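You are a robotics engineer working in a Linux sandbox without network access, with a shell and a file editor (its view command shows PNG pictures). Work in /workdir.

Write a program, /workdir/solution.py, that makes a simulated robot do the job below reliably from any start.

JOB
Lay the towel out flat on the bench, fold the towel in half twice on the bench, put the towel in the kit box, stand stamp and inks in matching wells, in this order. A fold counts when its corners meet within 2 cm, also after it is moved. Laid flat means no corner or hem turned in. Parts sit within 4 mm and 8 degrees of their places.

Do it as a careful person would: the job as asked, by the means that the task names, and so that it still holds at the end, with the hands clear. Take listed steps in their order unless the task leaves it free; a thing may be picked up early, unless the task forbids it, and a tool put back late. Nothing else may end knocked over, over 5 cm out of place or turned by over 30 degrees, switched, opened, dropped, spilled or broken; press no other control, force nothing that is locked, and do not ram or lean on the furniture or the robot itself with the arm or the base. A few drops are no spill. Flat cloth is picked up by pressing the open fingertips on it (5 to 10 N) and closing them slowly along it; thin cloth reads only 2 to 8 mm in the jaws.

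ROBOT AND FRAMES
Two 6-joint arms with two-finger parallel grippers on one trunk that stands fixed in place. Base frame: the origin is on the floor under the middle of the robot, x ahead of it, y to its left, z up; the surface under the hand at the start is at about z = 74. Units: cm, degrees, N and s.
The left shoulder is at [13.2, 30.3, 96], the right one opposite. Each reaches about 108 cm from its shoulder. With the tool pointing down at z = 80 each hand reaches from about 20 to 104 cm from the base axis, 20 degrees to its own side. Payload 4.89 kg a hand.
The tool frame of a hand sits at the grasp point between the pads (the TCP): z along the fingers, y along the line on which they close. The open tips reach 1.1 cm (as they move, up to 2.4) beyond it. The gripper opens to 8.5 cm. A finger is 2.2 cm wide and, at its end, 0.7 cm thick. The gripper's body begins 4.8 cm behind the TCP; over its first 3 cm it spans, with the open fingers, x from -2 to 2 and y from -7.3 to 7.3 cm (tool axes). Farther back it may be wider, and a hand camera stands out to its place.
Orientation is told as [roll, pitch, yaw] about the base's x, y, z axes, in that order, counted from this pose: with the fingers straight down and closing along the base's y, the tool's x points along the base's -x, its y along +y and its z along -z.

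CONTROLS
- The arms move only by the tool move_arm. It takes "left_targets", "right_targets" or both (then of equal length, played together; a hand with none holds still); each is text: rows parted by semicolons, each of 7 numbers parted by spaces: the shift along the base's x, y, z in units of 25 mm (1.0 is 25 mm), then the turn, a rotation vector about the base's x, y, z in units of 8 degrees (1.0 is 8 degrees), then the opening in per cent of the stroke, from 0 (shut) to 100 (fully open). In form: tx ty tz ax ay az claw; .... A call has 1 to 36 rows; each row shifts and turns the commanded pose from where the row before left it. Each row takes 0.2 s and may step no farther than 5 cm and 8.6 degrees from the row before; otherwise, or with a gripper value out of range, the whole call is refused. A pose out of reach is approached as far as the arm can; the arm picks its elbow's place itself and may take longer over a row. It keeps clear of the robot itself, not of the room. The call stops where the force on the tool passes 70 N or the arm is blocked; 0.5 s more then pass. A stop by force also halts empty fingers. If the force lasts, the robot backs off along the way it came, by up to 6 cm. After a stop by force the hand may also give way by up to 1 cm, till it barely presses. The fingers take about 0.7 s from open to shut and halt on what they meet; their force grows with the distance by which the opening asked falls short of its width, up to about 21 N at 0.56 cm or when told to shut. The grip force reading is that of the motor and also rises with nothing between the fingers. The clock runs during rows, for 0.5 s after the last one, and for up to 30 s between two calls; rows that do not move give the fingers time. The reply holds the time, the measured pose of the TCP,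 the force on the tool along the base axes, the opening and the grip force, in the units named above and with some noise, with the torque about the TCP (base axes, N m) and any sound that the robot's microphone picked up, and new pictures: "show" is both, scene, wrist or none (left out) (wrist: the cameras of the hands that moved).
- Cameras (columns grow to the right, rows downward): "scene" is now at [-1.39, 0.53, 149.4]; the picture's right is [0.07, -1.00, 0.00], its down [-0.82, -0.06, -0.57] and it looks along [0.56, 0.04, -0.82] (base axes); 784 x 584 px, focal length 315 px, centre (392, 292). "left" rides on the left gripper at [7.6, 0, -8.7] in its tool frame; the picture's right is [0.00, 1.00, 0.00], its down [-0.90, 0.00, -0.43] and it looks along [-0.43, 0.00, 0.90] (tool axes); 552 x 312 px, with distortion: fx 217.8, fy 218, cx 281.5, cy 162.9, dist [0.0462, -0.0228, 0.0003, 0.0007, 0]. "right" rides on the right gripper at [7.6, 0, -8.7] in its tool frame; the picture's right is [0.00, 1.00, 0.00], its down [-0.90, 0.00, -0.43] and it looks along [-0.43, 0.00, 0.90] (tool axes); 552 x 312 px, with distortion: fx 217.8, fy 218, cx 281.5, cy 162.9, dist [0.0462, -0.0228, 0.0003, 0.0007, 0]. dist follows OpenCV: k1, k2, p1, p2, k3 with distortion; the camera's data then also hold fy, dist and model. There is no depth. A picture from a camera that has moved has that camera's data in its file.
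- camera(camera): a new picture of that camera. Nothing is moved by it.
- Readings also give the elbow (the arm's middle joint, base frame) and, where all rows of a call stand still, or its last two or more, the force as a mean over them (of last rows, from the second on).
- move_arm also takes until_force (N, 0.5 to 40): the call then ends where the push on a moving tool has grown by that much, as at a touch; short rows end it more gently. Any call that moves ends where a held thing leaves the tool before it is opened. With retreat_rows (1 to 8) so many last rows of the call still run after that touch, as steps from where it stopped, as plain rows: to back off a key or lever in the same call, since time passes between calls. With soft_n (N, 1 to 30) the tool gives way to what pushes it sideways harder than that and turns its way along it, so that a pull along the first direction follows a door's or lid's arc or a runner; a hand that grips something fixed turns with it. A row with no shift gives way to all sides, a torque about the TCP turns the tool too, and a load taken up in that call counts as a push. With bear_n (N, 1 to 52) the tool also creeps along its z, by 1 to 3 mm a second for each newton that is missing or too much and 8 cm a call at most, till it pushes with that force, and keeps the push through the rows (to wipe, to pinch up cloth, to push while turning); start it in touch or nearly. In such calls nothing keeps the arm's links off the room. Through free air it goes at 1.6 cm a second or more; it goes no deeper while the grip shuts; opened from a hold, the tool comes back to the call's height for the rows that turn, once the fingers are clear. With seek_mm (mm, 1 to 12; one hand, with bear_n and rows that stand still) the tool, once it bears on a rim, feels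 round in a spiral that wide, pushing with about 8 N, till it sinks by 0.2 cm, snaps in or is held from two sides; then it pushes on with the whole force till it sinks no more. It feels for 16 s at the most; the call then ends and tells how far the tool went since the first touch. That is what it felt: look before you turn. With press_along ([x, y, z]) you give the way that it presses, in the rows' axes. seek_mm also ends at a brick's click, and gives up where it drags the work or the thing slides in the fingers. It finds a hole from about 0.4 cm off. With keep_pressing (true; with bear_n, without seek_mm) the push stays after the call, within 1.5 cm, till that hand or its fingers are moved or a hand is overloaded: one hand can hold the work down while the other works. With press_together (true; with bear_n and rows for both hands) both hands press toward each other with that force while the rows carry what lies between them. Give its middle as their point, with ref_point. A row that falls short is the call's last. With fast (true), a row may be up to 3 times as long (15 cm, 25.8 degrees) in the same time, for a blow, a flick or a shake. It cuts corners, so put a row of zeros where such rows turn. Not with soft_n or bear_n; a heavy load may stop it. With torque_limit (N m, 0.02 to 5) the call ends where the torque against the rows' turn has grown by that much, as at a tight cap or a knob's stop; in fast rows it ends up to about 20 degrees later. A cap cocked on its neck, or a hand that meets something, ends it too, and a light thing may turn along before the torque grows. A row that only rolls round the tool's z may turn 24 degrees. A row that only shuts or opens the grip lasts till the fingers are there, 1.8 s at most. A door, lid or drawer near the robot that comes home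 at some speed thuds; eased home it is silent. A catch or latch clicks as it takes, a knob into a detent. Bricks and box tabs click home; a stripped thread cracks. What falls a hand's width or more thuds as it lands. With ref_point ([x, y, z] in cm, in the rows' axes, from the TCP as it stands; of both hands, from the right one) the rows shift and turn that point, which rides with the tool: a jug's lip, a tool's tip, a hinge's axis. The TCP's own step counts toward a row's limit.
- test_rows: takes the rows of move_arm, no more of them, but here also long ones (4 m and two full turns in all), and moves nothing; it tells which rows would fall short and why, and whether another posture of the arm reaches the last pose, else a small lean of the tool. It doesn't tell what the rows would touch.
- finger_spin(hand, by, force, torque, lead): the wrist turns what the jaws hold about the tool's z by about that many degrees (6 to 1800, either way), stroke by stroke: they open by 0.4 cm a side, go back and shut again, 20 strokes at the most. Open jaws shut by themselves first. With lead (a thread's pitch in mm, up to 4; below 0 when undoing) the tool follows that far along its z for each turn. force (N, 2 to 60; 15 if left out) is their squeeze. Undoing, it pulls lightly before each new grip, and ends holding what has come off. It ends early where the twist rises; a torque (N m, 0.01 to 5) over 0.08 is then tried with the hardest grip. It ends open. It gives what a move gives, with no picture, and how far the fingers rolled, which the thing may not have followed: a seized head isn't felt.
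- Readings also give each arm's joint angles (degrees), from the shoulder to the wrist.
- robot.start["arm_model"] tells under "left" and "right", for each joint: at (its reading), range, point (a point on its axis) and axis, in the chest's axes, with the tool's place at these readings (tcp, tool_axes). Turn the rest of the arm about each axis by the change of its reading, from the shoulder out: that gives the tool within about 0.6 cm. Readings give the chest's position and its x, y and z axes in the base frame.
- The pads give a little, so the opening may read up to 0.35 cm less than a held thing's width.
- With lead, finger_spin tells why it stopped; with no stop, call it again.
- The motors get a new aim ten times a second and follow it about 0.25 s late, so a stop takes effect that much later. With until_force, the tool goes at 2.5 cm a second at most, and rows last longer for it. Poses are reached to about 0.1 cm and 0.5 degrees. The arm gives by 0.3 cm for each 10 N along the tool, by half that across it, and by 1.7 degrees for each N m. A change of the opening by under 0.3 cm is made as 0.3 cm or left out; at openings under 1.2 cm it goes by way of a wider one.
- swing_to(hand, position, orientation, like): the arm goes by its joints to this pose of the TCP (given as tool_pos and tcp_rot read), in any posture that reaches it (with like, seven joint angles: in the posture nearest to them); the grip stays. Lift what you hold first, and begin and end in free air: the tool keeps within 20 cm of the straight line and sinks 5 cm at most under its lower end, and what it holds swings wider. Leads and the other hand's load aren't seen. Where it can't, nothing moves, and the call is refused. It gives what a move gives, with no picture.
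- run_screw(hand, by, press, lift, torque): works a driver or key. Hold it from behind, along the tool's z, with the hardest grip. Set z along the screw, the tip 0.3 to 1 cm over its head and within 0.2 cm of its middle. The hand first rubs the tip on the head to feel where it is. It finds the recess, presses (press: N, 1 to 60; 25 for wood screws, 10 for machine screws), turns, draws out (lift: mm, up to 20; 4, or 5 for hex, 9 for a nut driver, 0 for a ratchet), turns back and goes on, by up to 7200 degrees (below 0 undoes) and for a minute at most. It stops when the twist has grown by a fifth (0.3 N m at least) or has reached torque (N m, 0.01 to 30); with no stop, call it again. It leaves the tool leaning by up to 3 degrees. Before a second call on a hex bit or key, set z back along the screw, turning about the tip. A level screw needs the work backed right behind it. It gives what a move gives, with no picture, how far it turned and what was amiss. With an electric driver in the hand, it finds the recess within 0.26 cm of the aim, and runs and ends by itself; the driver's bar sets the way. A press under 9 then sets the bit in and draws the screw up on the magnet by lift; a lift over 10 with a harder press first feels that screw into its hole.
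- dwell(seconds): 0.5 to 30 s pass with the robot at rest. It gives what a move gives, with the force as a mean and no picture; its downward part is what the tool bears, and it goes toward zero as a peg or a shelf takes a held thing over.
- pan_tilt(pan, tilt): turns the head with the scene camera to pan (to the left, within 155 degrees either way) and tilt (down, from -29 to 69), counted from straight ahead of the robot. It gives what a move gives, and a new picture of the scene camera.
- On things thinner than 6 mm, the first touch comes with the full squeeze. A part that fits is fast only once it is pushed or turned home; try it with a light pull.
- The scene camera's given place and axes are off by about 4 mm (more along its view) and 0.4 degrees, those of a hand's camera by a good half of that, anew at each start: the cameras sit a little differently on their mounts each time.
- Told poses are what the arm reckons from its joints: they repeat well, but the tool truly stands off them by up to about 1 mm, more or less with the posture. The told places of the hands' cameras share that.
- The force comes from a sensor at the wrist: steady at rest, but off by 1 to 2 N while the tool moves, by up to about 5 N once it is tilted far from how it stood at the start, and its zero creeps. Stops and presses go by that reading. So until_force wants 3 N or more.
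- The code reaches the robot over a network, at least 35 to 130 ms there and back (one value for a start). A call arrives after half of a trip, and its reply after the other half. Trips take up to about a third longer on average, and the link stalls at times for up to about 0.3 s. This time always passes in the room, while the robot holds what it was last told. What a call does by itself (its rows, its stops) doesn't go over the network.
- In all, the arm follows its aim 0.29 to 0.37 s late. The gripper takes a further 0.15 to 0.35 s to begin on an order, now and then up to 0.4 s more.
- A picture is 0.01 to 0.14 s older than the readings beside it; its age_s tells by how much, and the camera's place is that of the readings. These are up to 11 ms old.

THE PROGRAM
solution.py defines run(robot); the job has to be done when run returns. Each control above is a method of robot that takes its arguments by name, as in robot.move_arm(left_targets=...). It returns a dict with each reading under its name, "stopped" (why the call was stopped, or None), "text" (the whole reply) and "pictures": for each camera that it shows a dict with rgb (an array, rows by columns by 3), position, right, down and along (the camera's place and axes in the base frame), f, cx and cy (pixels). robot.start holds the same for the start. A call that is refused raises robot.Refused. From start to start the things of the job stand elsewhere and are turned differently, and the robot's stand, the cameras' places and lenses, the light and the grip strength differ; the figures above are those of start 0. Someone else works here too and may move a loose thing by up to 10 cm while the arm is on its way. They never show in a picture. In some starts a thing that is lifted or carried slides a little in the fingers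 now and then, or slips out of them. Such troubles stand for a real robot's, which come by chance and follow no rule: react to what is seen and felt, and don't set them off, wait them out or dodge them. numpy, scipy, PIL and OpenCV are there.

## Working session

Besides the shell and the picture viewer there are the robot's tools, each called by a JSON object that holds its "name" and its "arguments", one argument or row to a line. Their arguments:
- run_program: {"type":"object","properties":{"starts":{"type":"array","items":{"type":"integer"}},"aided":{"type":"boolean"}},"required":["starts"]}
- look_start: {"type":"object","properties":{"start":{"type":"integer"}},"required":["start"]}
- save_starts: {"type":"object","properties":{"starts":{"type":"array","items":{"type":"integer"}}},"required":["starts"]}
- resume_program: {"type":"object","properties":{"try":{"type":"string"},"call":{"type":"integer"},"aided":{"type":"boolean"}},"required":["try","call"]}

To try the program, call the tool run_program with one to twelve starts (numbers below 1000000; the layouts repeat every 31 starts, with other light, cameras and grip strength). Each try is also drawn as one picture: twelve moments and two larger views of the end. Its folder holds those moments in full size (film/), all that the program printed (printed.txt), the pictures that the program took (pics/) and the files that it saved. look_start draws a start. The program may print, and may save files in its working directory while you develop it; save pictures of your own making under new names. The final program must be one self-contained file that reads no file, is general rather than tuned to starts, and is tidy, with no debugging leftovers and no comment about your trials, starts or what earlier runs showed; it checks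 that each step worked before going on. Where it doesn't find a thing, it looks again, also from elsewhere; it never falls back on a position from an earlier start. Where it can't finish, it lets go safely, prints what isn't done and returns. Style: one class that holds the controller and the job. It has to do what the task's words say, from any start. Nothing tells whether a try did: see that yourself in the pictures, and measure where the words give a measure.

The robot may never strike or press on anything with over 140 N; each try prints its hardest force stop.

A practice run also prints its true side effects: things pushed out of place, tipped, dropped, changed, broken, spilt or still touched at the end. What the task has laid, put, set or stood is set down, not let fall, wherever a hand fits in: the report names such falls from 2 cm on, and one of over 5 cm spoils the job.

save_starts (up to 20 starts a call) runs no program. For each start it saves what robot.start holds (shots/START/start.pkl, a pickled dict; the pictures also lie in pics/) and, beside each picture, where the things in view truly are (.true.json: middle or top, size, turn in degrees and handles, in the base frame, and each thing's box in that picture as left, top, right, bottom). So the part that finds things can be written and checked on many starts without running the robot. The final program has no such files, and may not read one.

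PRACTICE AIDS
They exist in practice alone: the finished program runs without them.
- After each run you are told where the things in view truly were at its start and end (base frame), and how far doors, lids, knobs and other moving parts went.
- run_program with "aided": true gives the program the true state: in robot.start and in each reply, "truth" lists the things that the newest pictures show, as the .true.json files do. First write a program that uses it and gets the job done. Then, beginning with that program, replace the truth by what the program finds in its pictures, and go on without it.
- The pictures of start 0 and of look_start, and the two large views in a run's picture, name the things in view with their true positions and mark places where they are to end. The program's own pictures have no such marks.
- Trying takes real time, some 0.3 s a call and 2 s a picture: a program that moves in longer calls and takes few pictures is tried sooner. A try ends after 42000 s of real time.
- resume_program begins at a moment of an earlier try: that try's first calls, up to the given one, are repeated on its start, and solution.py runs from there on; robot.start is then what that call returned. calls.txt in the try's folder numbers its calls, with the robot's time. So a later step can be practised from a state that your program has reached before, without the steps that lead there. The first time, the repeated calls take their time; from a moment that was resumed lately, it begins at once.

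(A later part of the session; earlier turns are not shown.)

```bash
cd /workdir; for r in 150 151 153; do grep -hE "^>> K f2.(hang|see)" runs/${r}_*/log.txt | cut -c4-140; done; for r in 143 144 145 146 147 148 149; do for d in runs/${r}_*; do echo -n "$(basename $d | sed 's/_start/_/') $(grep -h '^>> FLAT' $d/log.txt | head -1 | cut -c8-22) f2 $(grep -h 'K f2.see' $d/log.txt | head -1 | cut -d'|' -f2) bx $(grep -h 'K bx.see' $d/log.txt | head -1| cut -d'|' -f2);"; done; echo; done
```

```text
K f2.hang 32 len -0.0  0.0 -0.0  0.2 out -3.6  0.1 -0.1 -5.3 at 20.7 17.4 | 6.2/6.2 | top 26.0 w 0.24 0.32
K f2.hang 29 len -0.8  0.1 -0.1 -1.3 out -1.5  0.2 -0.2  0.0 at 22.3 16.5 | 3.6/3.7 | top 24.8 w 0.24 0.2
K f2.hang 28 len -3.1 -0.6  0.6 -1.7 out  1.8  1.1 -1.1  0.4 at 21.7 17.4 | 3.0/4.8 | top 26.5 w 0.36 0.48
K f2.see 33 len -3.0 -0.7  0.7 -1.3 out  2.0  1.2 -1.2  0.2 at 21.1 18.4 z  0.0  0.0  0.0  0.4 | 4.9/4.9 | top 2.3 w 8.52 4.96
143_108  124 280 f2  2.2/2.6  bx  4.3/4.3 ;143_120  f2  bx ;143_156  f2  bx ;143_182  102 219 f2  1.5/1.6  bx  4.6/4.8 ;143_187  165 333 f2  3.1/3.1  bx  2.4/3.3 ;143_201  115 230 f2  1.6/1.7  bx  5.2/5.2 ;143_204  f2  bx ;143_208  f2  bx ;143_215  f2  bx ;143_217  76 163 f2  0.8/1.3  bx  4.2/4.3 ;143_223  120 244 f2  9.4/9.4  bx ;143_224  96 202 f2  3.0/3.0  bx  2.6/2.6 ;
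144_108  82 184 f2  3.2/3.3  bx  4.4/4.5 ;144_120  77 143 f2  6.1/6.1  bx ;144_156  129 267 f2  10.2/10.2  bx ;144_182  108 234 f2  2.4/2.4  bx ;144_187  104 216 f2  2.6/2.9  bx  1.6/2.8 ;144_201  101 226 f2  3.1/3.1  bx  3.0/3.2 ;144_215  132 272 f2  3.6/3.7  bx ;144_217  122 263 f2  2.2/2.3  bx  14.1/14.2 ;144_223  192 429 f2  20.9/21.3  bx ;144_224  106 213 f2  0.8/1.0  bx  1.8/1.9 ;144_94  101 181 f2  2.3/2.3  bx  2.3/2.3 ;144_97  118 265 f2  3.3/3.4  bx  2.9/3.7 ;
145_108  f2  bx ;145_120  112 237 f2  7.7/7.7 top 2.5 0.26 w 8.53 8.53 bx ;145_125  76 152 f2  2.6/2.8 top 2.1 0.27 w 8.51 4.48 bx  1.8/2.1 top 2.8 0.26 w 8.51 4.03;145_151  128 247 f2  8.8/8.8 top 3.3 0.26 w 8.48 8.51 bx  6.9/6.9 top 3.6 0.26 w 8.51 2.94;145_156  123 255 f2  2.6/2.6 top 2.1 0.26 w 8.53 8.53 bx  29.9/30.0 top 5.4 0.36 w 8.53 8.53;145_182  123 250 f2  2.4/2.4 top 2.3 0.27 w 8.47 8.52 bx  22.8/22.8 top 5.9 0.36 w 8.47 5.04;145_187  71 129 f2  11.2/11.2 top 3.2 0.24 w 8.51 8.51 bx ;145_201  f2  bx ;145_215  135 262 f2  6.7/6.7 top 2.8 0.25 w 8.51 4.49 bx  12.5/12.5 top 3.8 0.24 w 8.51 8.51;145_223  112 230 f2  1.9/2.0 top 2.4 0.25 w 8.52 3.04 bx  2.6/2.6 top 3.3 0.25 w 8.48 3.04;145_94  181 374 f2  10.6/10.6 top 3.0 0.26 w 8.47 8.53 bx ;145_97  f2  bx ;
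146_120  f2  bx ;146_125  101 217 f2  13.2/13.5 top 3.0 w 8.51 8.48 bx ;146_151  150 339 f2  15.0/15.0 top 2.9 w 8.51 8.51 bx ;146_156  106 210 f2  11.8/11.8 top 2.7 w 8.53 8.47 bx ;146_182  87 180 f2  bx ;146_187  116 233 f2  15.1/15.1 top 3.4 w 8.51 8.51 bx ;146_201  131 277 f2  bx ;146_215  143 293 f2  16.5/16.6 top 3.5 w 8.51 2.21 bx ;146_217  126 267 f2  11.9/11.9 top 2.3 w 8.51 8.51 bx ;146_223  110 232 f2  14.6/14.6 top 2.3 w 8.48 8.52 bx ;146_224  99 213 f2  10.9/10.9 top 2.7 w 8.52 8.52 bx ;146_97  87 197 f2  13.9/13.9 top 2.5 w 8.52 8.52 bx ;
147_108  f2  bx ;147_125  147 305 f2  bx ;147_151  73 141 f2  2.5/2.5  bx ;147_156  90 196 f2  bx ;147_182  138 284 f2  bx ;147_187  91 197 f2  10.4/10.4  bx ;147_201  105 227 f2  15.4/15.4  bx ;147_215  117 242 f2  37.5/37.5  bx ;147_217  116 260 f2  bx ;147_223  69 145 f2  bx ;147_224  f2  bx ;147_97  95 216 f2  6.0/6.0  bx ;
148_94  f2  bx ;
149_94  f2  bx ;
```

```bash
cd /workdir; grep -n -i "underlap" src_bak_139/00_head.py src_bak_140/00_head.py src_bak_140/60_fold.py | cut -c1-220; for r in 140 141 142; do for d in runs/${r}_*; do echo -n "$(basename $d | sed 's/_start/_/') "; done; done; echo; grep -hE "^>> K" runs/151_*/log.txt | cut -c4-150 | head -8; cat src/10_arm.py | sed -n '95,301p'
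```

```text
src_bak_139/00_head.py:50:UNDERLAP = {1: 0.4, 2: -0.8, 4: 0.0}    # by how much the lower half is made longer than the upper
src_bak_140/00_head.py:50:UNDERLAP = {1: 0.4, 2: -0.8, 4: 0.0}    # by how much the lower half is made longer than the upper
src_bak_140/60_fold.py:274:            grip.pose = self.shifted(grip.pose, -plan.sense * UNDERLAP[plan.crease.layers] / 2 * way)
140_200 140_201 140_202 140_204 140_208 140_215 140_217 140_220 140_222 140_223 140_224 140_226 141_108 141_156 141_182 141_187 141_201 141_204 141_208 141_215 141_217 141_220 141_223 141_224 142_108 142_120 142_156 142_182 142_187 142_201 142_204 142_208 142_215 142_217 142_223 142_224 
K f2.start 17 len -1.8 -0.1  0.1 -1.5 out  0.4  0.3 -0.3  0.6 at 22.7 16.8 z  1.0  0.0  0.0  0.3 | 45.5/45.5 | top 2.5 w 2.04 8.52
K f2.pin 27 len -1.7 -0.1  0.1 -1.5 out  0.3  0.3 -0.3  0.5 at 21.6 16.3 z  1.0  0.0  0.0  0.3 | 43.2/43.2 | top 6.4 w 0.24 0.2
K f2.hang 29 len -0.8  0.1 -0.1 -1.3 out -1.5  0.2 -0.2  0.0 at 22.3 16.5 | 3.6/3.7 | top 24.8 w 0.24 0.2
K slope 15 len -1.6  0.1 -0.1 -2.1 out -2.3  0.2 -0.2 -1.2 0.24 0.2
K slope 15 len -3.4  0.1 -0.1 -4.0 out -1.8  0.2 -0.2 -0.6 0.24 0.2
K slope -30 len -0.8  0.2 -0.2 -1.1 out -1.6  0.1 -0.1 -0.6 0.24 0.2
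K f2.free 43 len -0.2  0.0  0.0 -0.5 out -0.8 -0.1  0.1 -0.1 at 22.1 15.9 z  0.0  0.1  0.3  0.5 | 0.8/0.9 | top 2.0 w 3.0 3.04
K bx.pin 52 len -0.2  0.0  0.0 -0.6 out -0.8 -0.1  0.1 -0.0 at 21.7 15.2 z  0.0  0.1  0.3  0.5 | 0.9/1.0 | top 1.8 w 0.6 0.0
        """The pose, leaning just as far as the arm needs (outward unless told), else drawn in."""
        if self.reachable(hand, pose):
            return pose
        outward = self.unit(pose[:2] - self.arms[hand].base[:2])
        way = outward if way is None else way
        along, most = pose[4:6] @ way, np.clip(MAX_LEAN + pose[2] - BENCH_Z - 2, MAX_LEAN, 76)
        room = max(np.sqrt(max(along ** 2 + most ** 2 - pose[4:6] @ pose[4:6], 0)) - along, 0)

        def eased(amount):
            inward, lean = -max(amount - room, 0) * outward, min(amount, room) * way
            return pose + [*inward, 0, 0, *lean]

        low, high = 0.0, room + 30
        for _ in range(9):
            middle = (low + high) / 2
            low, high = (low, middle) if self.reachable(hand, eased(middle)) else (middle, high)
        return eased(high)

    def body(self, hand, pose, opening):
        """Spheres (x, y, z, radius) that cover the arm and its hand."""
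        joints, base = self.posture(hand, pose), self.arms[hand].base
        turn = self.turn_of(pose)
        camera_side, closing, back = turn.apply([[-1, 0, 0], [0, 1, 0], [0, 0, 1]])
        tip, inboard = pose[:3], joints.inboard
        limbs = [(base + inboard, joints.elbow + inboard, 7.5),
                 (joints.elbow + inboard, joints.elbow, 7.5),
                 (joints.elbow, joints.wrist, 5.0),
                 (joints.wrist - 0.1 * inboard, joints.corner, 5.0),
                 (1.2 * joints.corner - 0.2 * joints.knuckle, joints.knuckle, 4.7),
                 (joints.knuckle + 2 * back, tip + 11 * back, 4.7),
                 (tip + 11.5 * back - 2.5 * camera_side, tip + 12 * back + 8 * camera_side, 3.0)]
        for sign in (-1, 1):
            root = tip + 8 * back + sign * (2.5 + 0.3 * opening) * closing
            limbs.append((tip + back + sign * opening / 2 * closing, root, 2.2))
        spheres = []
        for start, end, radius in limbs:
            count = int(np.linalg.norm(end - start) / (0.6 * radius)) + 2
            spheres += [[*centre, radius] for centre in np.linspace(start, end, count)]
        return np.array(spheres)

    def headroom(self, pose, opening):
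        """How far a hand, apart from its fingertips, stays above the bench and what is on it."""
        half = opening / 2
        stations = [(1.1, half + 1.3, 3.0), (2.0, half + 3.0, 5.0), (2.0, 6.4 + 0.22 * half, 8.5),
                    (4.3, 2.5, 11.0)]
        outline = ndimage.zoom(stations, (2.5, 1), order=1)
        points = [(a * x, b * y, z) for x, y, z in outline for a in (-1, 1) for b in (-1, 1)]
        points += [(x, y, z) for x, z in ((-5.5, 10.0), (-9.8, 11.0)) for y in (-2.4, 2.4)]
        points = pose[:3] + self.turn_of(pose).apply(points)
        return float((points[:, 2] - self.ground(points, 1.0)).min())

    def ground(self, points, radius):
        """The height of what lies under these points, or this near to them."""
        return np.select([self.depth_in_bay(points) > radius, self.depth_in_box(points) > -radius,
                          self.clearance(points) < radius, self.on_bench(points) > -radius],
                         [TRAY_Z, TRAY_Z + BOX_DEPTH, TRAY_Z + STAMP_HEIGHT, BENCH_Z])

    def manageable(self, hand, pose, before=None):
        """Whether the arm takes a pose clear of everything, without unwinding its wrist on the way."""
        joints = self.posture(hand, pose)
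        if joints.spare < 0.9 or before is not None and abs(joints.twist - self.posture(hand, before).twist) > 180:
            return False
        bulges = np.array([joints.knuckle, joints.corner, joints.wrist])
        return (joints.knuckle[0] > TRUNK_FRONT and self.comfortable(hand, pose, 0.9)
                and self.gap(joints.knuckle, self.arms[hand].base) > NEAREST_HOLD
                and (pose[2] > BENCH_Z + 15 or self.headroom(pose, 2.0) > 0.7
                     and (bulges[:, 2] - self.ground(bulges, 8.0)).min() > 9))

    def room_between(self, poses, opening=4.0):
        """The clear distance between the two arms at these poses."""
        return self.apart(*(self.body(hand, poses[hand], opening) for hand in HANDS))

    @staticmethod
    def apart(first, second):
        distance = np.linalg.norm(first[:, None, :3] - second[None, :, :3], axis=2)
        return float((distance - first[:, None, 3] - second[None, :, 3]).min())

    def cheapest(self, options, opening):
        """Of each hand's options (a pose and a cost), the best that keep the arms apart, or None."""
        bodies = {}
        for choice in sorted(product(*options.values()), key=lambda both: sum(o.cost for o in both)):
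            for hand, option in zip(options, choice):
                if id(option) not in bodies:
                    bodies[id(option)] = self.body(hand, option.pose, opening)
            if len(choice) == 1 or self.apart(*(bodies[id(option)] for option in choice)) > ARM_GAP:
                return dict(zip(options, choice))
        return None

    # ------------------------------------------------------------------ motion

    def call(self, control, **arguments):
        reply = getattr(self.robot, control)(**arguments)
        self.state.update(reply)
        return reply

    def send(self, rows, **options):
        targets = {hand + "_targets": "; ".join(" ".join(f"{value:.4f}" for value in row)
                                                for row in own) for hand, own in rows.items()}
        return self.call("move_arm", **targets, **options)

    def rows_along(self, hand, poses):
        turns = Rotation.concatenate([self.turn_of(pose) for pose in poses])
        tcp = poses[:, :3] - TIP * turns.apply([0.0, 0.0, -1.0])
        steps = (turns[1:] * turns[:-1].inv()).as_rotvec(degrees=True)
        claw = np.full(len(steps), np.clip(100 * self.opening[hand] / STROKE, 0, 100))
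        return np.column_stack([np.diff(tcp, axis=0) / 2.5, steps / 8, claw])

    def timed(self, paths, step, ease):
        """Turn waypoints into one pose a row, in step for both hands and smoothed over `ease`."""
        routes = {}
        for hand, waypoints in paths.items():
            stops = [self.pose(hand)]
            stops += [self.unwound(hand, self.allowed(hand, pose)) for pose in waypoints]
            legs = [np.linspace(a, b, 13)[1:] for a, b in zip(stops, stops[1:])]
            routes[hand] = np.array(stops[:1] + [self.allowed(hand, p) for p in np.vstack(legs)])
        effort = 1e-6
        for hand, route in routes.items():
            rows = self.rows_along(hand, route)
            effort = np.maximum(effort, np.linalg.norm(rows[:, :3], axis=1) * 2.5 / step)
            effort = np.maximum(effort, np.linalg.norm(rows[:, 3:6], axis=1))
        clock = np.concatenate([[0.0], np.cumsum(effort)])
        ticks = np.linspace(0.0, clock[-1], int(np.ceil(clock[-1])) + 1)
        ticks = np.pad(ticks, ease - 1, mode="edge")
        window = np.ones(ease) / ease
        return {hand: np.column_stack([np.convolve(np.interp(ticks, clock, column), window, "valid")
                                       for column in route.T]) for hand, route in routes.items()}

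    def move(self, paths, step=4.5, ease=2, opening=None, **options):
        """Lead each hand through its waypoints.  True if nothing stopped it and it got there."""
        if opening is not None:
            self.opening.update({hand: opening for hand in paths})
        routes = self.timed(paths, step, ease)
        for first in range(0, len(next(iter(routes.values()))) - 1, 35):
            rows = {}
            for hand, route in routes.items():
                part = route[first + 1:first + 36]
                part = part + np.outer(np.linspace(1, 0, len(part) + 1)[1:],
                                       self.pose(hand) - route[first])
                rows[hand] = self.rows_along(hand, np.vstack([self.pose(hand), part, part[-1]]))
            try:
                if self.send(rows, **options)["stopped"]:
                    return False
            except self.robot.Refused:
                return False
        return all(np.linalg.norm(self.pose(hand)[:3] - route[-1, :3]) < 1.5
                   for hand, route in routes.items())

    def play(self, paths, counts, **options):
        """Lead each hand through its waypoints in one call, with so many rows to each."""
        clock, rows = np.cumsum([0, *counts]), {}
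        for hand, path in paths.items():
            columns = [np.interp(range(clock[-1] + 1), clock, column)
                       for column in np.vstack([self.pose(hand), path]).T]
            rows[hand] = self.rows_along(hand, np.column_stack(columns))
        return self.send(rows, **options)

    def go(self, paths, **options):
        """A move that has to arrive."""
        if not self.move(paths, **options):
            raise RuntimeError(self.state["stopped"] or "a hand did not get to its place")

    def set_jaws(self, hands, opening):
        self.opening.update({hand: opening for hand in hands})
        self.send({hand: [[0, 0, 0, 0, 0, 0, 100 * opening / STROKE]] for hand in hands})

    def width(self, hand):
        return self.state[hand + "_grip_width"]

    def risen(self, hand, z):
        """The hand's pose, upright and at least this high."""
        pose = self.pose(hand)
        return self.at(pose, max(pose[2], z), pose[3])

    def travel(self, goals, over=BENCH_Z + 12, **options):
        """Take empty hands to their goals, high enough to pass over all that is on the bench."""
        def paths():
            return {hand: [self.risen(hand, over), self.shifted(goal, z=max(goal[2], over)), goal]
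                    for hand, goal in goals.items()}

        if len(goals) == 1:
            self.make_way(*paths().popitem())
        if not self.move(paths(), **options):
            if self.state["stopped"]:
                raise RuntimeError(self.state["stopped"])
            self.park(*(hand for hand in HANDS if hand not in self.holding()))
            self.go(paths(), **options)

    def make_way(self, hand, waypoints):
        """Park the idle arm, as far out as need be, if it stands in the way of the working one."""
        idle, stops = OTHER[hand], [self.pose(hand), *waypoints]
        poses = np.vstack([np.linspace(a, b, 5) for a, b in zip(stops, stops[1:])])
        swept = np.vstack([self.body(hand, self.leaned(hand, pose), STROKE) for pose in poses])

        def room(pose):
            return min(self.apart(swept, self.body(idle, pose, STROKE)), 6)

        if room(self.pose(idle)) < 6 and idle not in self.holding():
            spots = [self.shifted(self.parked(idle), [-out / 3, SIDE[idle] * out]) for out in (0, 10, 20)]
            self.go({idle: [self.risen(idle, BENCH_Z + 14), max(spots, key=room)]})

    def parked(self, hand):
        aside = 14.0 if hand == "left" else 4.0
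        return self.at(self.arms[hand].base[:2] + [42.0, aside], BENCH_Z + 26, 0.0)

    def park(self, *hands):
        self.go({hand: [self.risen(hand, BENCH_Z + 14), self.parked(hand)] for hand in hands})
```

```bash
cd /workdir && cp -r src src_bak_154 && python3 - <<'E' && cat > dev/v.py <<'F' && python3 dev/keys.py 217 187 156 151 223 125 97 224 182 201 94 200 >> dev/v.py && dev/build.sh dev/harness.py dev/gaps.py dev/x.py && (timeout 100 env OMP_NUM_THREADS=1 python3 tmp/fake.py 17 2>&1 | tail -5 | cut -c1-200); dev/build.sh dev/harness.py dev/gaps.py dev/z.py dev/r3.py dev/v.py && python3 -c "import solution"
import sys; sys.path.insert(0,'dev')
from ed import *
sub('00_head.py','''GRIP_INSET = 2.2                # of a pinch from the end of a crease
HEM_INSETS = {2: 0.7, 4: 0.0}   # of a pinch on the inner layer's hem, by the towel's layers
BARING = 2.3                    # how far the outer layer is drawn off that hem
''','''GRIP_INSETS = {1: 2.2, 2: 1.4, 4: 1.6}      # of a pinch from the end of a crease, by the towel's layers
UNDERLAP = 1.2                  # the first fold leaves so much of the lower hem bare, to take it by
HEM_INSET = -0.1                # of a pinch on that hem
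''')
sub('60_fold.py',"width - 2 * GRIP_INSET,","width - 2 * GRIP_INSETS[layers],")
sub('60_fold.py',"out, out) - HEM_INSETS[crease.layers]","out, out) - HEM_INSET")
sub('60_fold.py',"inset = HEM_INSETS[crease.layers] +","inset = HEM_INSET +")
sub('60_fold.py','''        if crease.layers == 2:
            self.bare_hem(hand, self.shifted(pose, -6 * out), out)
''','')
s=open('src/60_fold.py').read(); a=s.index('    def bare_hem'); b=s.index('    def fly(')
open('src/60_fold.py','w').write(s[:a]+s[b:])
sub('60_fold.py','''        stands = {hand: grip.pose for hand, grip in grips.items()}
''','''        shift = -plan.sense * (crease.layers == 1) * UNDERLAP / 2 * self.toward(crease.heading)
        stands = {hand: self.shifted(grip.pose, shift) for hand, grip in grips.items()}
''')
E
VARS=[('','UNDERLAP=1.1;HEM_INSET=-0.2'),('','UNDERLAP=1.5;HEM_INSET=0.1')]
FLAT_BY=270; LAX=1.5; BAD=4
F
```

```text
    j=fake(s); j.shape=shp(j,j.on_site(0,0),j.site.left,47.3,34.4); o=[]
  File "/workdir/tmp/fake.py", line 9, in fake
    j=job(s); j.T=0; j.slack=2; j.low=99; j.W=0.19; j.least={2:.2,4:.25}; j.bites2=(3.4,); j.bites4=(4.,)
      ^^^
NameError: name 'job' is not defined
```

```bash
cd /workdir; cat tmp/fake.py | cut -c1-260; echo ----; cat dev/off.py | cut -c1-220; grep -l "^def job" dev/*.py tmp/*.py; ls dev/__pycache__ | head -20
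```

```text
# smoke test of the motion code with a kinematic stand-in for the robot
import sys; sys.path.insert(0,'dev')
from off import *
def shp(j,c,u,L,W):
    v=j.leftward(u); K=[c+a*L/2*u+b*W/2*v for a,b in((1,1),(-1,1),(-1,-1),(1,-1))]
    o=j.evened(np.vstack([np.linspace(K[i],K[(i+1)%4],200)[:-1] for i in range(4)])); g=j.grid_around(c,40,1,74)
    return SimpleNamespace(outline=o,centre=c,area=L*W,cut=np.zeros(len(o),bool),pictures=[],grid=g,weave=np.ones((80,80),complex))
def fake(s):
    j=job(s); j.T=0; j.slack=2; j.low=99; j.W=0.19; j.least={2:.2,4:.25}; j.bites2=(3.4,); j.bites4=(4.,)
    def call(control,**k):
        n=0; R={h:np.array([r.split() for r in k[h+'_targets'].split(';')],float) for h in HANDS if h+'_targets' in k}
        for h,r in R.items():
            assert len(r)<=36 and np.linalg.norm(r[:,:3],axis=1).max()<=(6 if 'fast' in k else 2) and np.linalg.norm(r[:,3:6],axis=1).max()<=8.6/8*(3 if 'fast' in k else 1),(len(r),r); n=len(r)
        for i in range(n):
            for h,r in R.items():
                j.state[h+'_tool_pos']=j.state[h+'_tool_pos']+2.5*r[i,:3]*(0.7 if 'until_force' in k else 1)
                j.state[h+'_tcp_rot']=(Rotation.from_rotvec(8*r[i,3:6],degrees=True)*Rotation.from_euler('xyz',j.state[h+'_tcp_rot'],degrees=True)).as_euler('xyz',degrees=True)
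                j.state[h+'_grip_width']=max(r[i,6]*.085,.45)
            rb=j.room_between({h:j.pose(h) for h in HANDS})
            if rb<min(j.low-3,0.5): import traceback; print([f.name for f in traceback.extract_stack()][-7:-2],round(rb,1),j.pose("left"),j.pose("right"))
            j.low=min(j.low,rb)
        j.T+=n*.2+.5; j.state['stopped']=None; return {'stopped':None}
    j.call=call; j.picture=lambda c:None; j.find_box=lambda:None
    j.silhouette=lambda *a:j.shape
    j.towel_near=j.site.centre; j.park(*HANDS)
    return j
if __name__=='__main__':
  import time
  I=lambda v:str(np.round(v).astype(int).tolist()).replace(' ','')
  for s in map(int,sys.argv[1:]):
    j=fake(s); j.shape=shp(j,j.on_site(0,0),j.site.left,47.3,34.4); o=[]
    j.W=.6; j.holding=lambda:[h for h in HANDS if j.opening[h]==0]; pl=j.plan_lift
    def plan(c):
        t=time.time(); p=pl(c)
        for q in [p]:
            H=q.holds; o.append('| '+{OVER_BRINK:'brink',OVER_WALL:'wall',WITH_SWING:'swing'}.get(q.berth.profile,'down')+'%s c%.1f s%d%d %ds '%(I([*q.berth.end,q.berth.heading]),q.cost,q.sense,q.crease.sense,time.time()-t)+I([H[0][h].lean for h in HANDS])+I([
        return p
    j.plan_lift=plan; t=time.time()
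    def find(d=52):
        a=47.3 if d>40 else 23.65
        j.shape=shp(j,j.towel_near+np.random.randn(2)*.6,j.toward(j.hd+90*(a>30)+np.random.randn()*(1 if a>30 else 4)),a,17.2); j.look_at(j.towel_near,d); return j.shape
    fly=j.fly
    def fl(p): j.hd=p.berth.heading; fly(p)
    j.find_towel=find; j.fly=fl
    try:
        c=j.fold_lengthwise(j.shape); st=dict(j.state)
        for c.sense in (1,):
            j.state=dict(st); j.box_towel(j.fold_across(c))
    except RuntimeError as e: o.append(str(e)[4:40]*('hangs' not in str(e)))
    print(s,I(j.site.centre),round(j.T),round(time.time()-t),round(j.low,1),*o,flush=True)
----
import sys,json,glob,pickle,numpy as np,cv2,runpy
sys.path.insert(0,'/workdir/dev'); from t5 import recs
from types import SimpleNamespace
import core; from core import *
np.set_printoptions(precision=2,suppress=True,linewidth=170)
def load(run,n):
    """the job as it was at call n, and the picture of that call"""
    d='/workdir/runs/%s_start%s'%tuple(run.split('_')); S=list(recs(d)); r=[s for s in S if s[0]==n][0]
    j=KitJob(SimpleNamespace(start=r[2])); fs=sorted(glob.glob(d+'/ctx*.pkl')); vars(j).update(pickle.load(open(([f for f in fs if int(f[-7:-4])<=n] or fs[:1])[-1],'rb')))
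    cams=[s[0] for s in S if s[1] in('camera','pan_tilt')]; p=sorted(glob.glob(d+'/pics/*.png'))[-len(cams):][max(i for i,c in enumerate(cams) if c<=n)]
    J=json.load(open(p[:-4]+'.json')); J['rgb']=cv2.imread(p)[...,::-1]; j.truth=r[3]
    return j,j.prepared(p[:-4].split('_')[-1],J)ls: cannot access 'dev/__pycache__': No such file or directory
```

```bash
cd /workdir; cat >> dev/off.py <<'E'

def job(s):
    for d in sorted(glob.glob('/workdir/runs/*_start*'),reverse=True):
        fs=sorted(glob.glob(d+'/ctx*.pkl'))
        if int(d.split('start')[1])%31==s and fs:
            j=KitJob(SimpleNamespace(start=next(iter(recs(d)))[2],Refused=KeyError)); vars(j).update(pickle.load(open(fs[0],'rb')))
            if j.site is not None: return j
E
timeout 100 env OMP_NUM_THREADS=1 python3 tmp/fake.py 6 2>&1 | tail -5 | cut -c1-300; cat dev/harness.py | cut -c1-200
```

```text
6 [70,24] 146 22 2.8 | brink[64,24,0] c2.4 s10 11s [0,0][30,30] | brink[70,9,0] c1.6 s11 7s [0,7][30,30] | wall[74,-16,0] c0.3 s11 2s [0,0][10,10]

import builtins, pickle, time, sys, traceback
np.set_printoptions(precision=1, suppress=True, linewidth=200)
def log(*a):
    with open('log.txt','a') as f: builtins.print(*a,file=f)
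def r1(v): return np.round(np.asarray(v,float),1).tolist()
class Dev(KitJob):
    def __init__(self, robot):
        super().__init__(robot); self.n=0; self.truth={}; self.t0=time.time(); self.note(robot.start,'start')
    def note(self,r,control):
        for t in r.get('truth') or []: self.truth[t['name']+('_top' if 'top' in t else '')]=t
        with open('states.pkl','ab') as f: pickle.dump((self.n,control,{k:v for k,v in self.state.items() if k not in('pictures','truth')},dict(self.truth),dict(self.mount_error)),f)
    limit=1000
    def call(self, control, **kw):
        if self.state['time']-self.robot.start['time']>self.limit: raise TimeoutError('late')
        names=[f.name for f in traceback.extract_stack()[:-1] if f.name not in('call','send','move','go','run','<module>','<dictcomp>','<listcomp>','picture','wrapper') and hasattr(self,f.name)]
        try: r=super().call(control,**kw)
        except self.robot.Refused as e:
            log('REFUSED',control,'/'.join(names),str(e)[:200]); raise
        self.n+=1; self.note(r,control); s=self.state
        hands=[h for h in HANDS if h+'_targets' in kw]
        log(f"{self.n} t{s['time']:.0f} r{time.time()-self.t0:.0f}",'/'.join(names[-3:]),kw.get('camera',''),*[f"{h[0]}{r1(self.pose(h))} F{r1(s[h+'_force'])} w{s[h+'_grip_width']}".replace(', ',',') 
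        if 'seek_mm' in kw: log('   ',[l for l in r['text'].split('\n') if 'touch' in l or 'felt' in l or 'drag' in l])
        if getattr(self,'watch',None) and hands: t=self.truth[self.watch]; log('      ',t['centre'],t['yaw'],t['tilt'],self.truth['kit box']['centre'],self.truth['kit box']['yaw'],np.round(self.pose('
        return r
    def tw(self,tag=''):
        t=self.truth.get('towel')
        if t: log('   TOWEL',tag,str(t['own_corners']).replace(', ',','),t['lies_open'],t['top_z'])
    def keep(self,name,obj):
        pickle.dump(obj,open(name+'.pkl','wb'))
def guarded(f):
    def run(robot):
        j=Dev(robot)
        try: f(j)
        except Exception: log(traceback.format_exc()); print('EXC',traceback.format_exc().split(chr(10))[-2][-90:])
    return run
def traced(name):
    f=getattr(KitJob,name)
    def wrapper(self,*a,**k):
        self.keep('ctx%03d'%self.n,{x:v for x,v in vars(self).items() if x in('bench','box','box_home','parts','site','towel_near','mount_error','done','laid','wood_seen')}) if name in('find_towel',) 
        n0=self.n
        try: r=f(self,*a,**k)
        except RuntimeError as e: log('>>',name,'FAILED at',self.n,str(e)[:90]); raise
        if name in('find_towel','scan'):
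            b=self.box_round(r); t=self.truth.get('towel',{})
            if b and t and r.area>1400:
                K=np.array(t['own_corners']); W=self.unit(np.roll(b.corners,-1,0)-b.corners); o=[]
                for i,c in enumerate(b.corners):
                    k=K[np.linalg.norm(K[:,:2]-c,axis=1).argmin()]; o.append(r1([(k[:2]-c)@W[i],-(k[:2]-c)@W[i-1],k[2]-74.1,b.missing[i]]))
                log('>> CORN',name,self.n,str(o).replace(' ',''))
            log('>> SEEN',self.n,'area',round(r.area/16.27),'true',t.get('lies_open'),*([b.sides,b.missing,round(b.stray,1)] if b else []),'Z',*([np.array(t['own_corners'])[:,2]-74.1,np.linalg.norm(np
            self.draw(r,f'v{self.n:03d}')
        elif name=='pinch':
            K=np.array(self.truth['towel']['own_corners']) if 'towel' in self.truth else np.zeros((1,3)); out=[]
            for h,g in a[0].items():
                d=K-self.pose(h)[:3]; i=np.linalg.norm(d,axis=1).argmin()
                out+=[h[0],'w',self.width(h),'c%d'%i,np.array([d[i,:2]@g.out,d[i,:2]@self.leftward(g.out),d[i,2]]),'lean',round(np.hypot(*g.pose[4:6])),'sl',round(getattr(g,'slant',0)),'sw',round(self
            log('>> pinch',self.n,*out)
        elif name in('release','put_down'): self.tw()
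        if name=='iron_at': log('>> SCOOP',n0,self.n,*[f"{h[0]} {r1(f.flaw.point)} {round(self.heading(f.out))} {f.flaw.size:.1f}".replace(', ',',') for h,f in a[0].items()],'passes',None)
        if name=='spread': log('>> spread',self.n,'side',a[0]['left'].tip.hem.side,'way',a[0]['left'].tip.hem.way)
        if name=='tauten': log('>> span',round(r,1))
        if name in('trail','put_down','slide'): log('>>',name,'done',self.n)
        return r
    setattr(Dev,name,wrapper)
for name in('find_towel','pinch','release','spread','draw_out','trail','put_down','slide','iron_at','scan','tauten'): traced(name)
def _sil(self,pictures,*a):
    self.last=pictures; return KitJob.silhouette(self,pictures,*a)
def _draw(self,shape,name):
    g=self.grid_around(shape.centre,36,0.2,74.25); W=0; I=0
    for p in self.last:
        rgb,v=self.sample(p,g.points); ray=g.points-p.position; w=(v*(ray[...,2]**2/(ray**2).sum(2))**16)[...,None]; W=W+w; I=I+w*rgb
    im=np.clip(I/(W+1e-30),0,255).astype(np.uint8)[::-1,::-1,::-1].copy()
    px=lambda p:tuple(int(round(v)) for v in (len(im)-1-(np.asarray(p)[:2]-g.origin)/g.cell)[::-1])
    for p,c in zip(shape.outline[::4],shape.cut[::4]): cv2.circle(im,px(p),0,(0,0,255) if c else (0,255,0))
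    for t in self.tips_of(shape):
        if t.angle<140: cv2.putText(im,str(round(t.angle)),px(t.point+3*t.out+[-1,2]),0,.35,(0,0,160))
    for i,c in enumerate(self.truth.get('towel',{}).get('own_corners',[])): cv2.circle(im,px(c),3,(255,0,255))
    cv2.putText(im,name,(3,12),0,.45,(0,0,0)); cv2.imwrite(name+'.png',im)
Dev.silhouette=_sil; Dev.draw=_draw
def resumed(f):
    """for resume_program: finds the earlier try by its start state and restores the job's memory"""
    def run(robot):
        import zlib,base64
        saved=pickle.loads(zlib.decompress(base64.b64decode(SAVED)))
        key=min(saved,key=lambda k:abs(saved[k][0]['time']-robot.start['time'])*0.05+np.linalg.norm(np.subtract(saved[k][0]['left_tool_pos'],robot.start['left_tool_pos']))+np.linalg.norm(np.subtract(s
        st,ctx=saved[key]
        robot.start.setdefault('arm_model',st['arm_model'])
        for k,v in st.items(): robot.start.setdefault(k,v)
        j=Dev(robot); vars(j).update(ctx); j.key=key; j.box_home=ctx.get('box_home',j.box.centre); log('>> resumed',key)
        j.bench.grid=j.grid(ROOM,0.5,BENCH_Z); j.bench.inside=np.minimum(np.float32(j.bench.inside),j.bench.grid.points[...,0]-20); j.bench.clear=np.float32(j.bench.clear)
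        for h in HANDS:
            if j.width(h)<1: j.opening[h]=0.0
        try: f(j)
        except Exception: log(traceback.format_exc()); print('EXC',traceback.format_exc().split(chr(10))[-2][-90:])
    return run
def gaps(j,tag):
    if 'towel' not in j.truth: return
    K=np.array(j.truth['towel']['own_corners']); d=lambda a,b:round(float(np.linalg.norm(K[a]-K[b])),1)
    A=np.array([[*j.site.ahead,0],[*j.site.left,0],[0,0,1]]); low=K[:,2].argmin()
    log('>> GAP',tag,j.n,'03/12',d(0,3),d(1,2),*(['01/23',d(0,1),d(2,3),'02/13',d(0,2),d(1,3),str(r1((K-[*K[low,:2],74.1])@A.T)).replace(' ','')] if d(0,1)<25 else [r1(A@(K[0]-K[3])),r1(A@(K[1]-K[2]))
```

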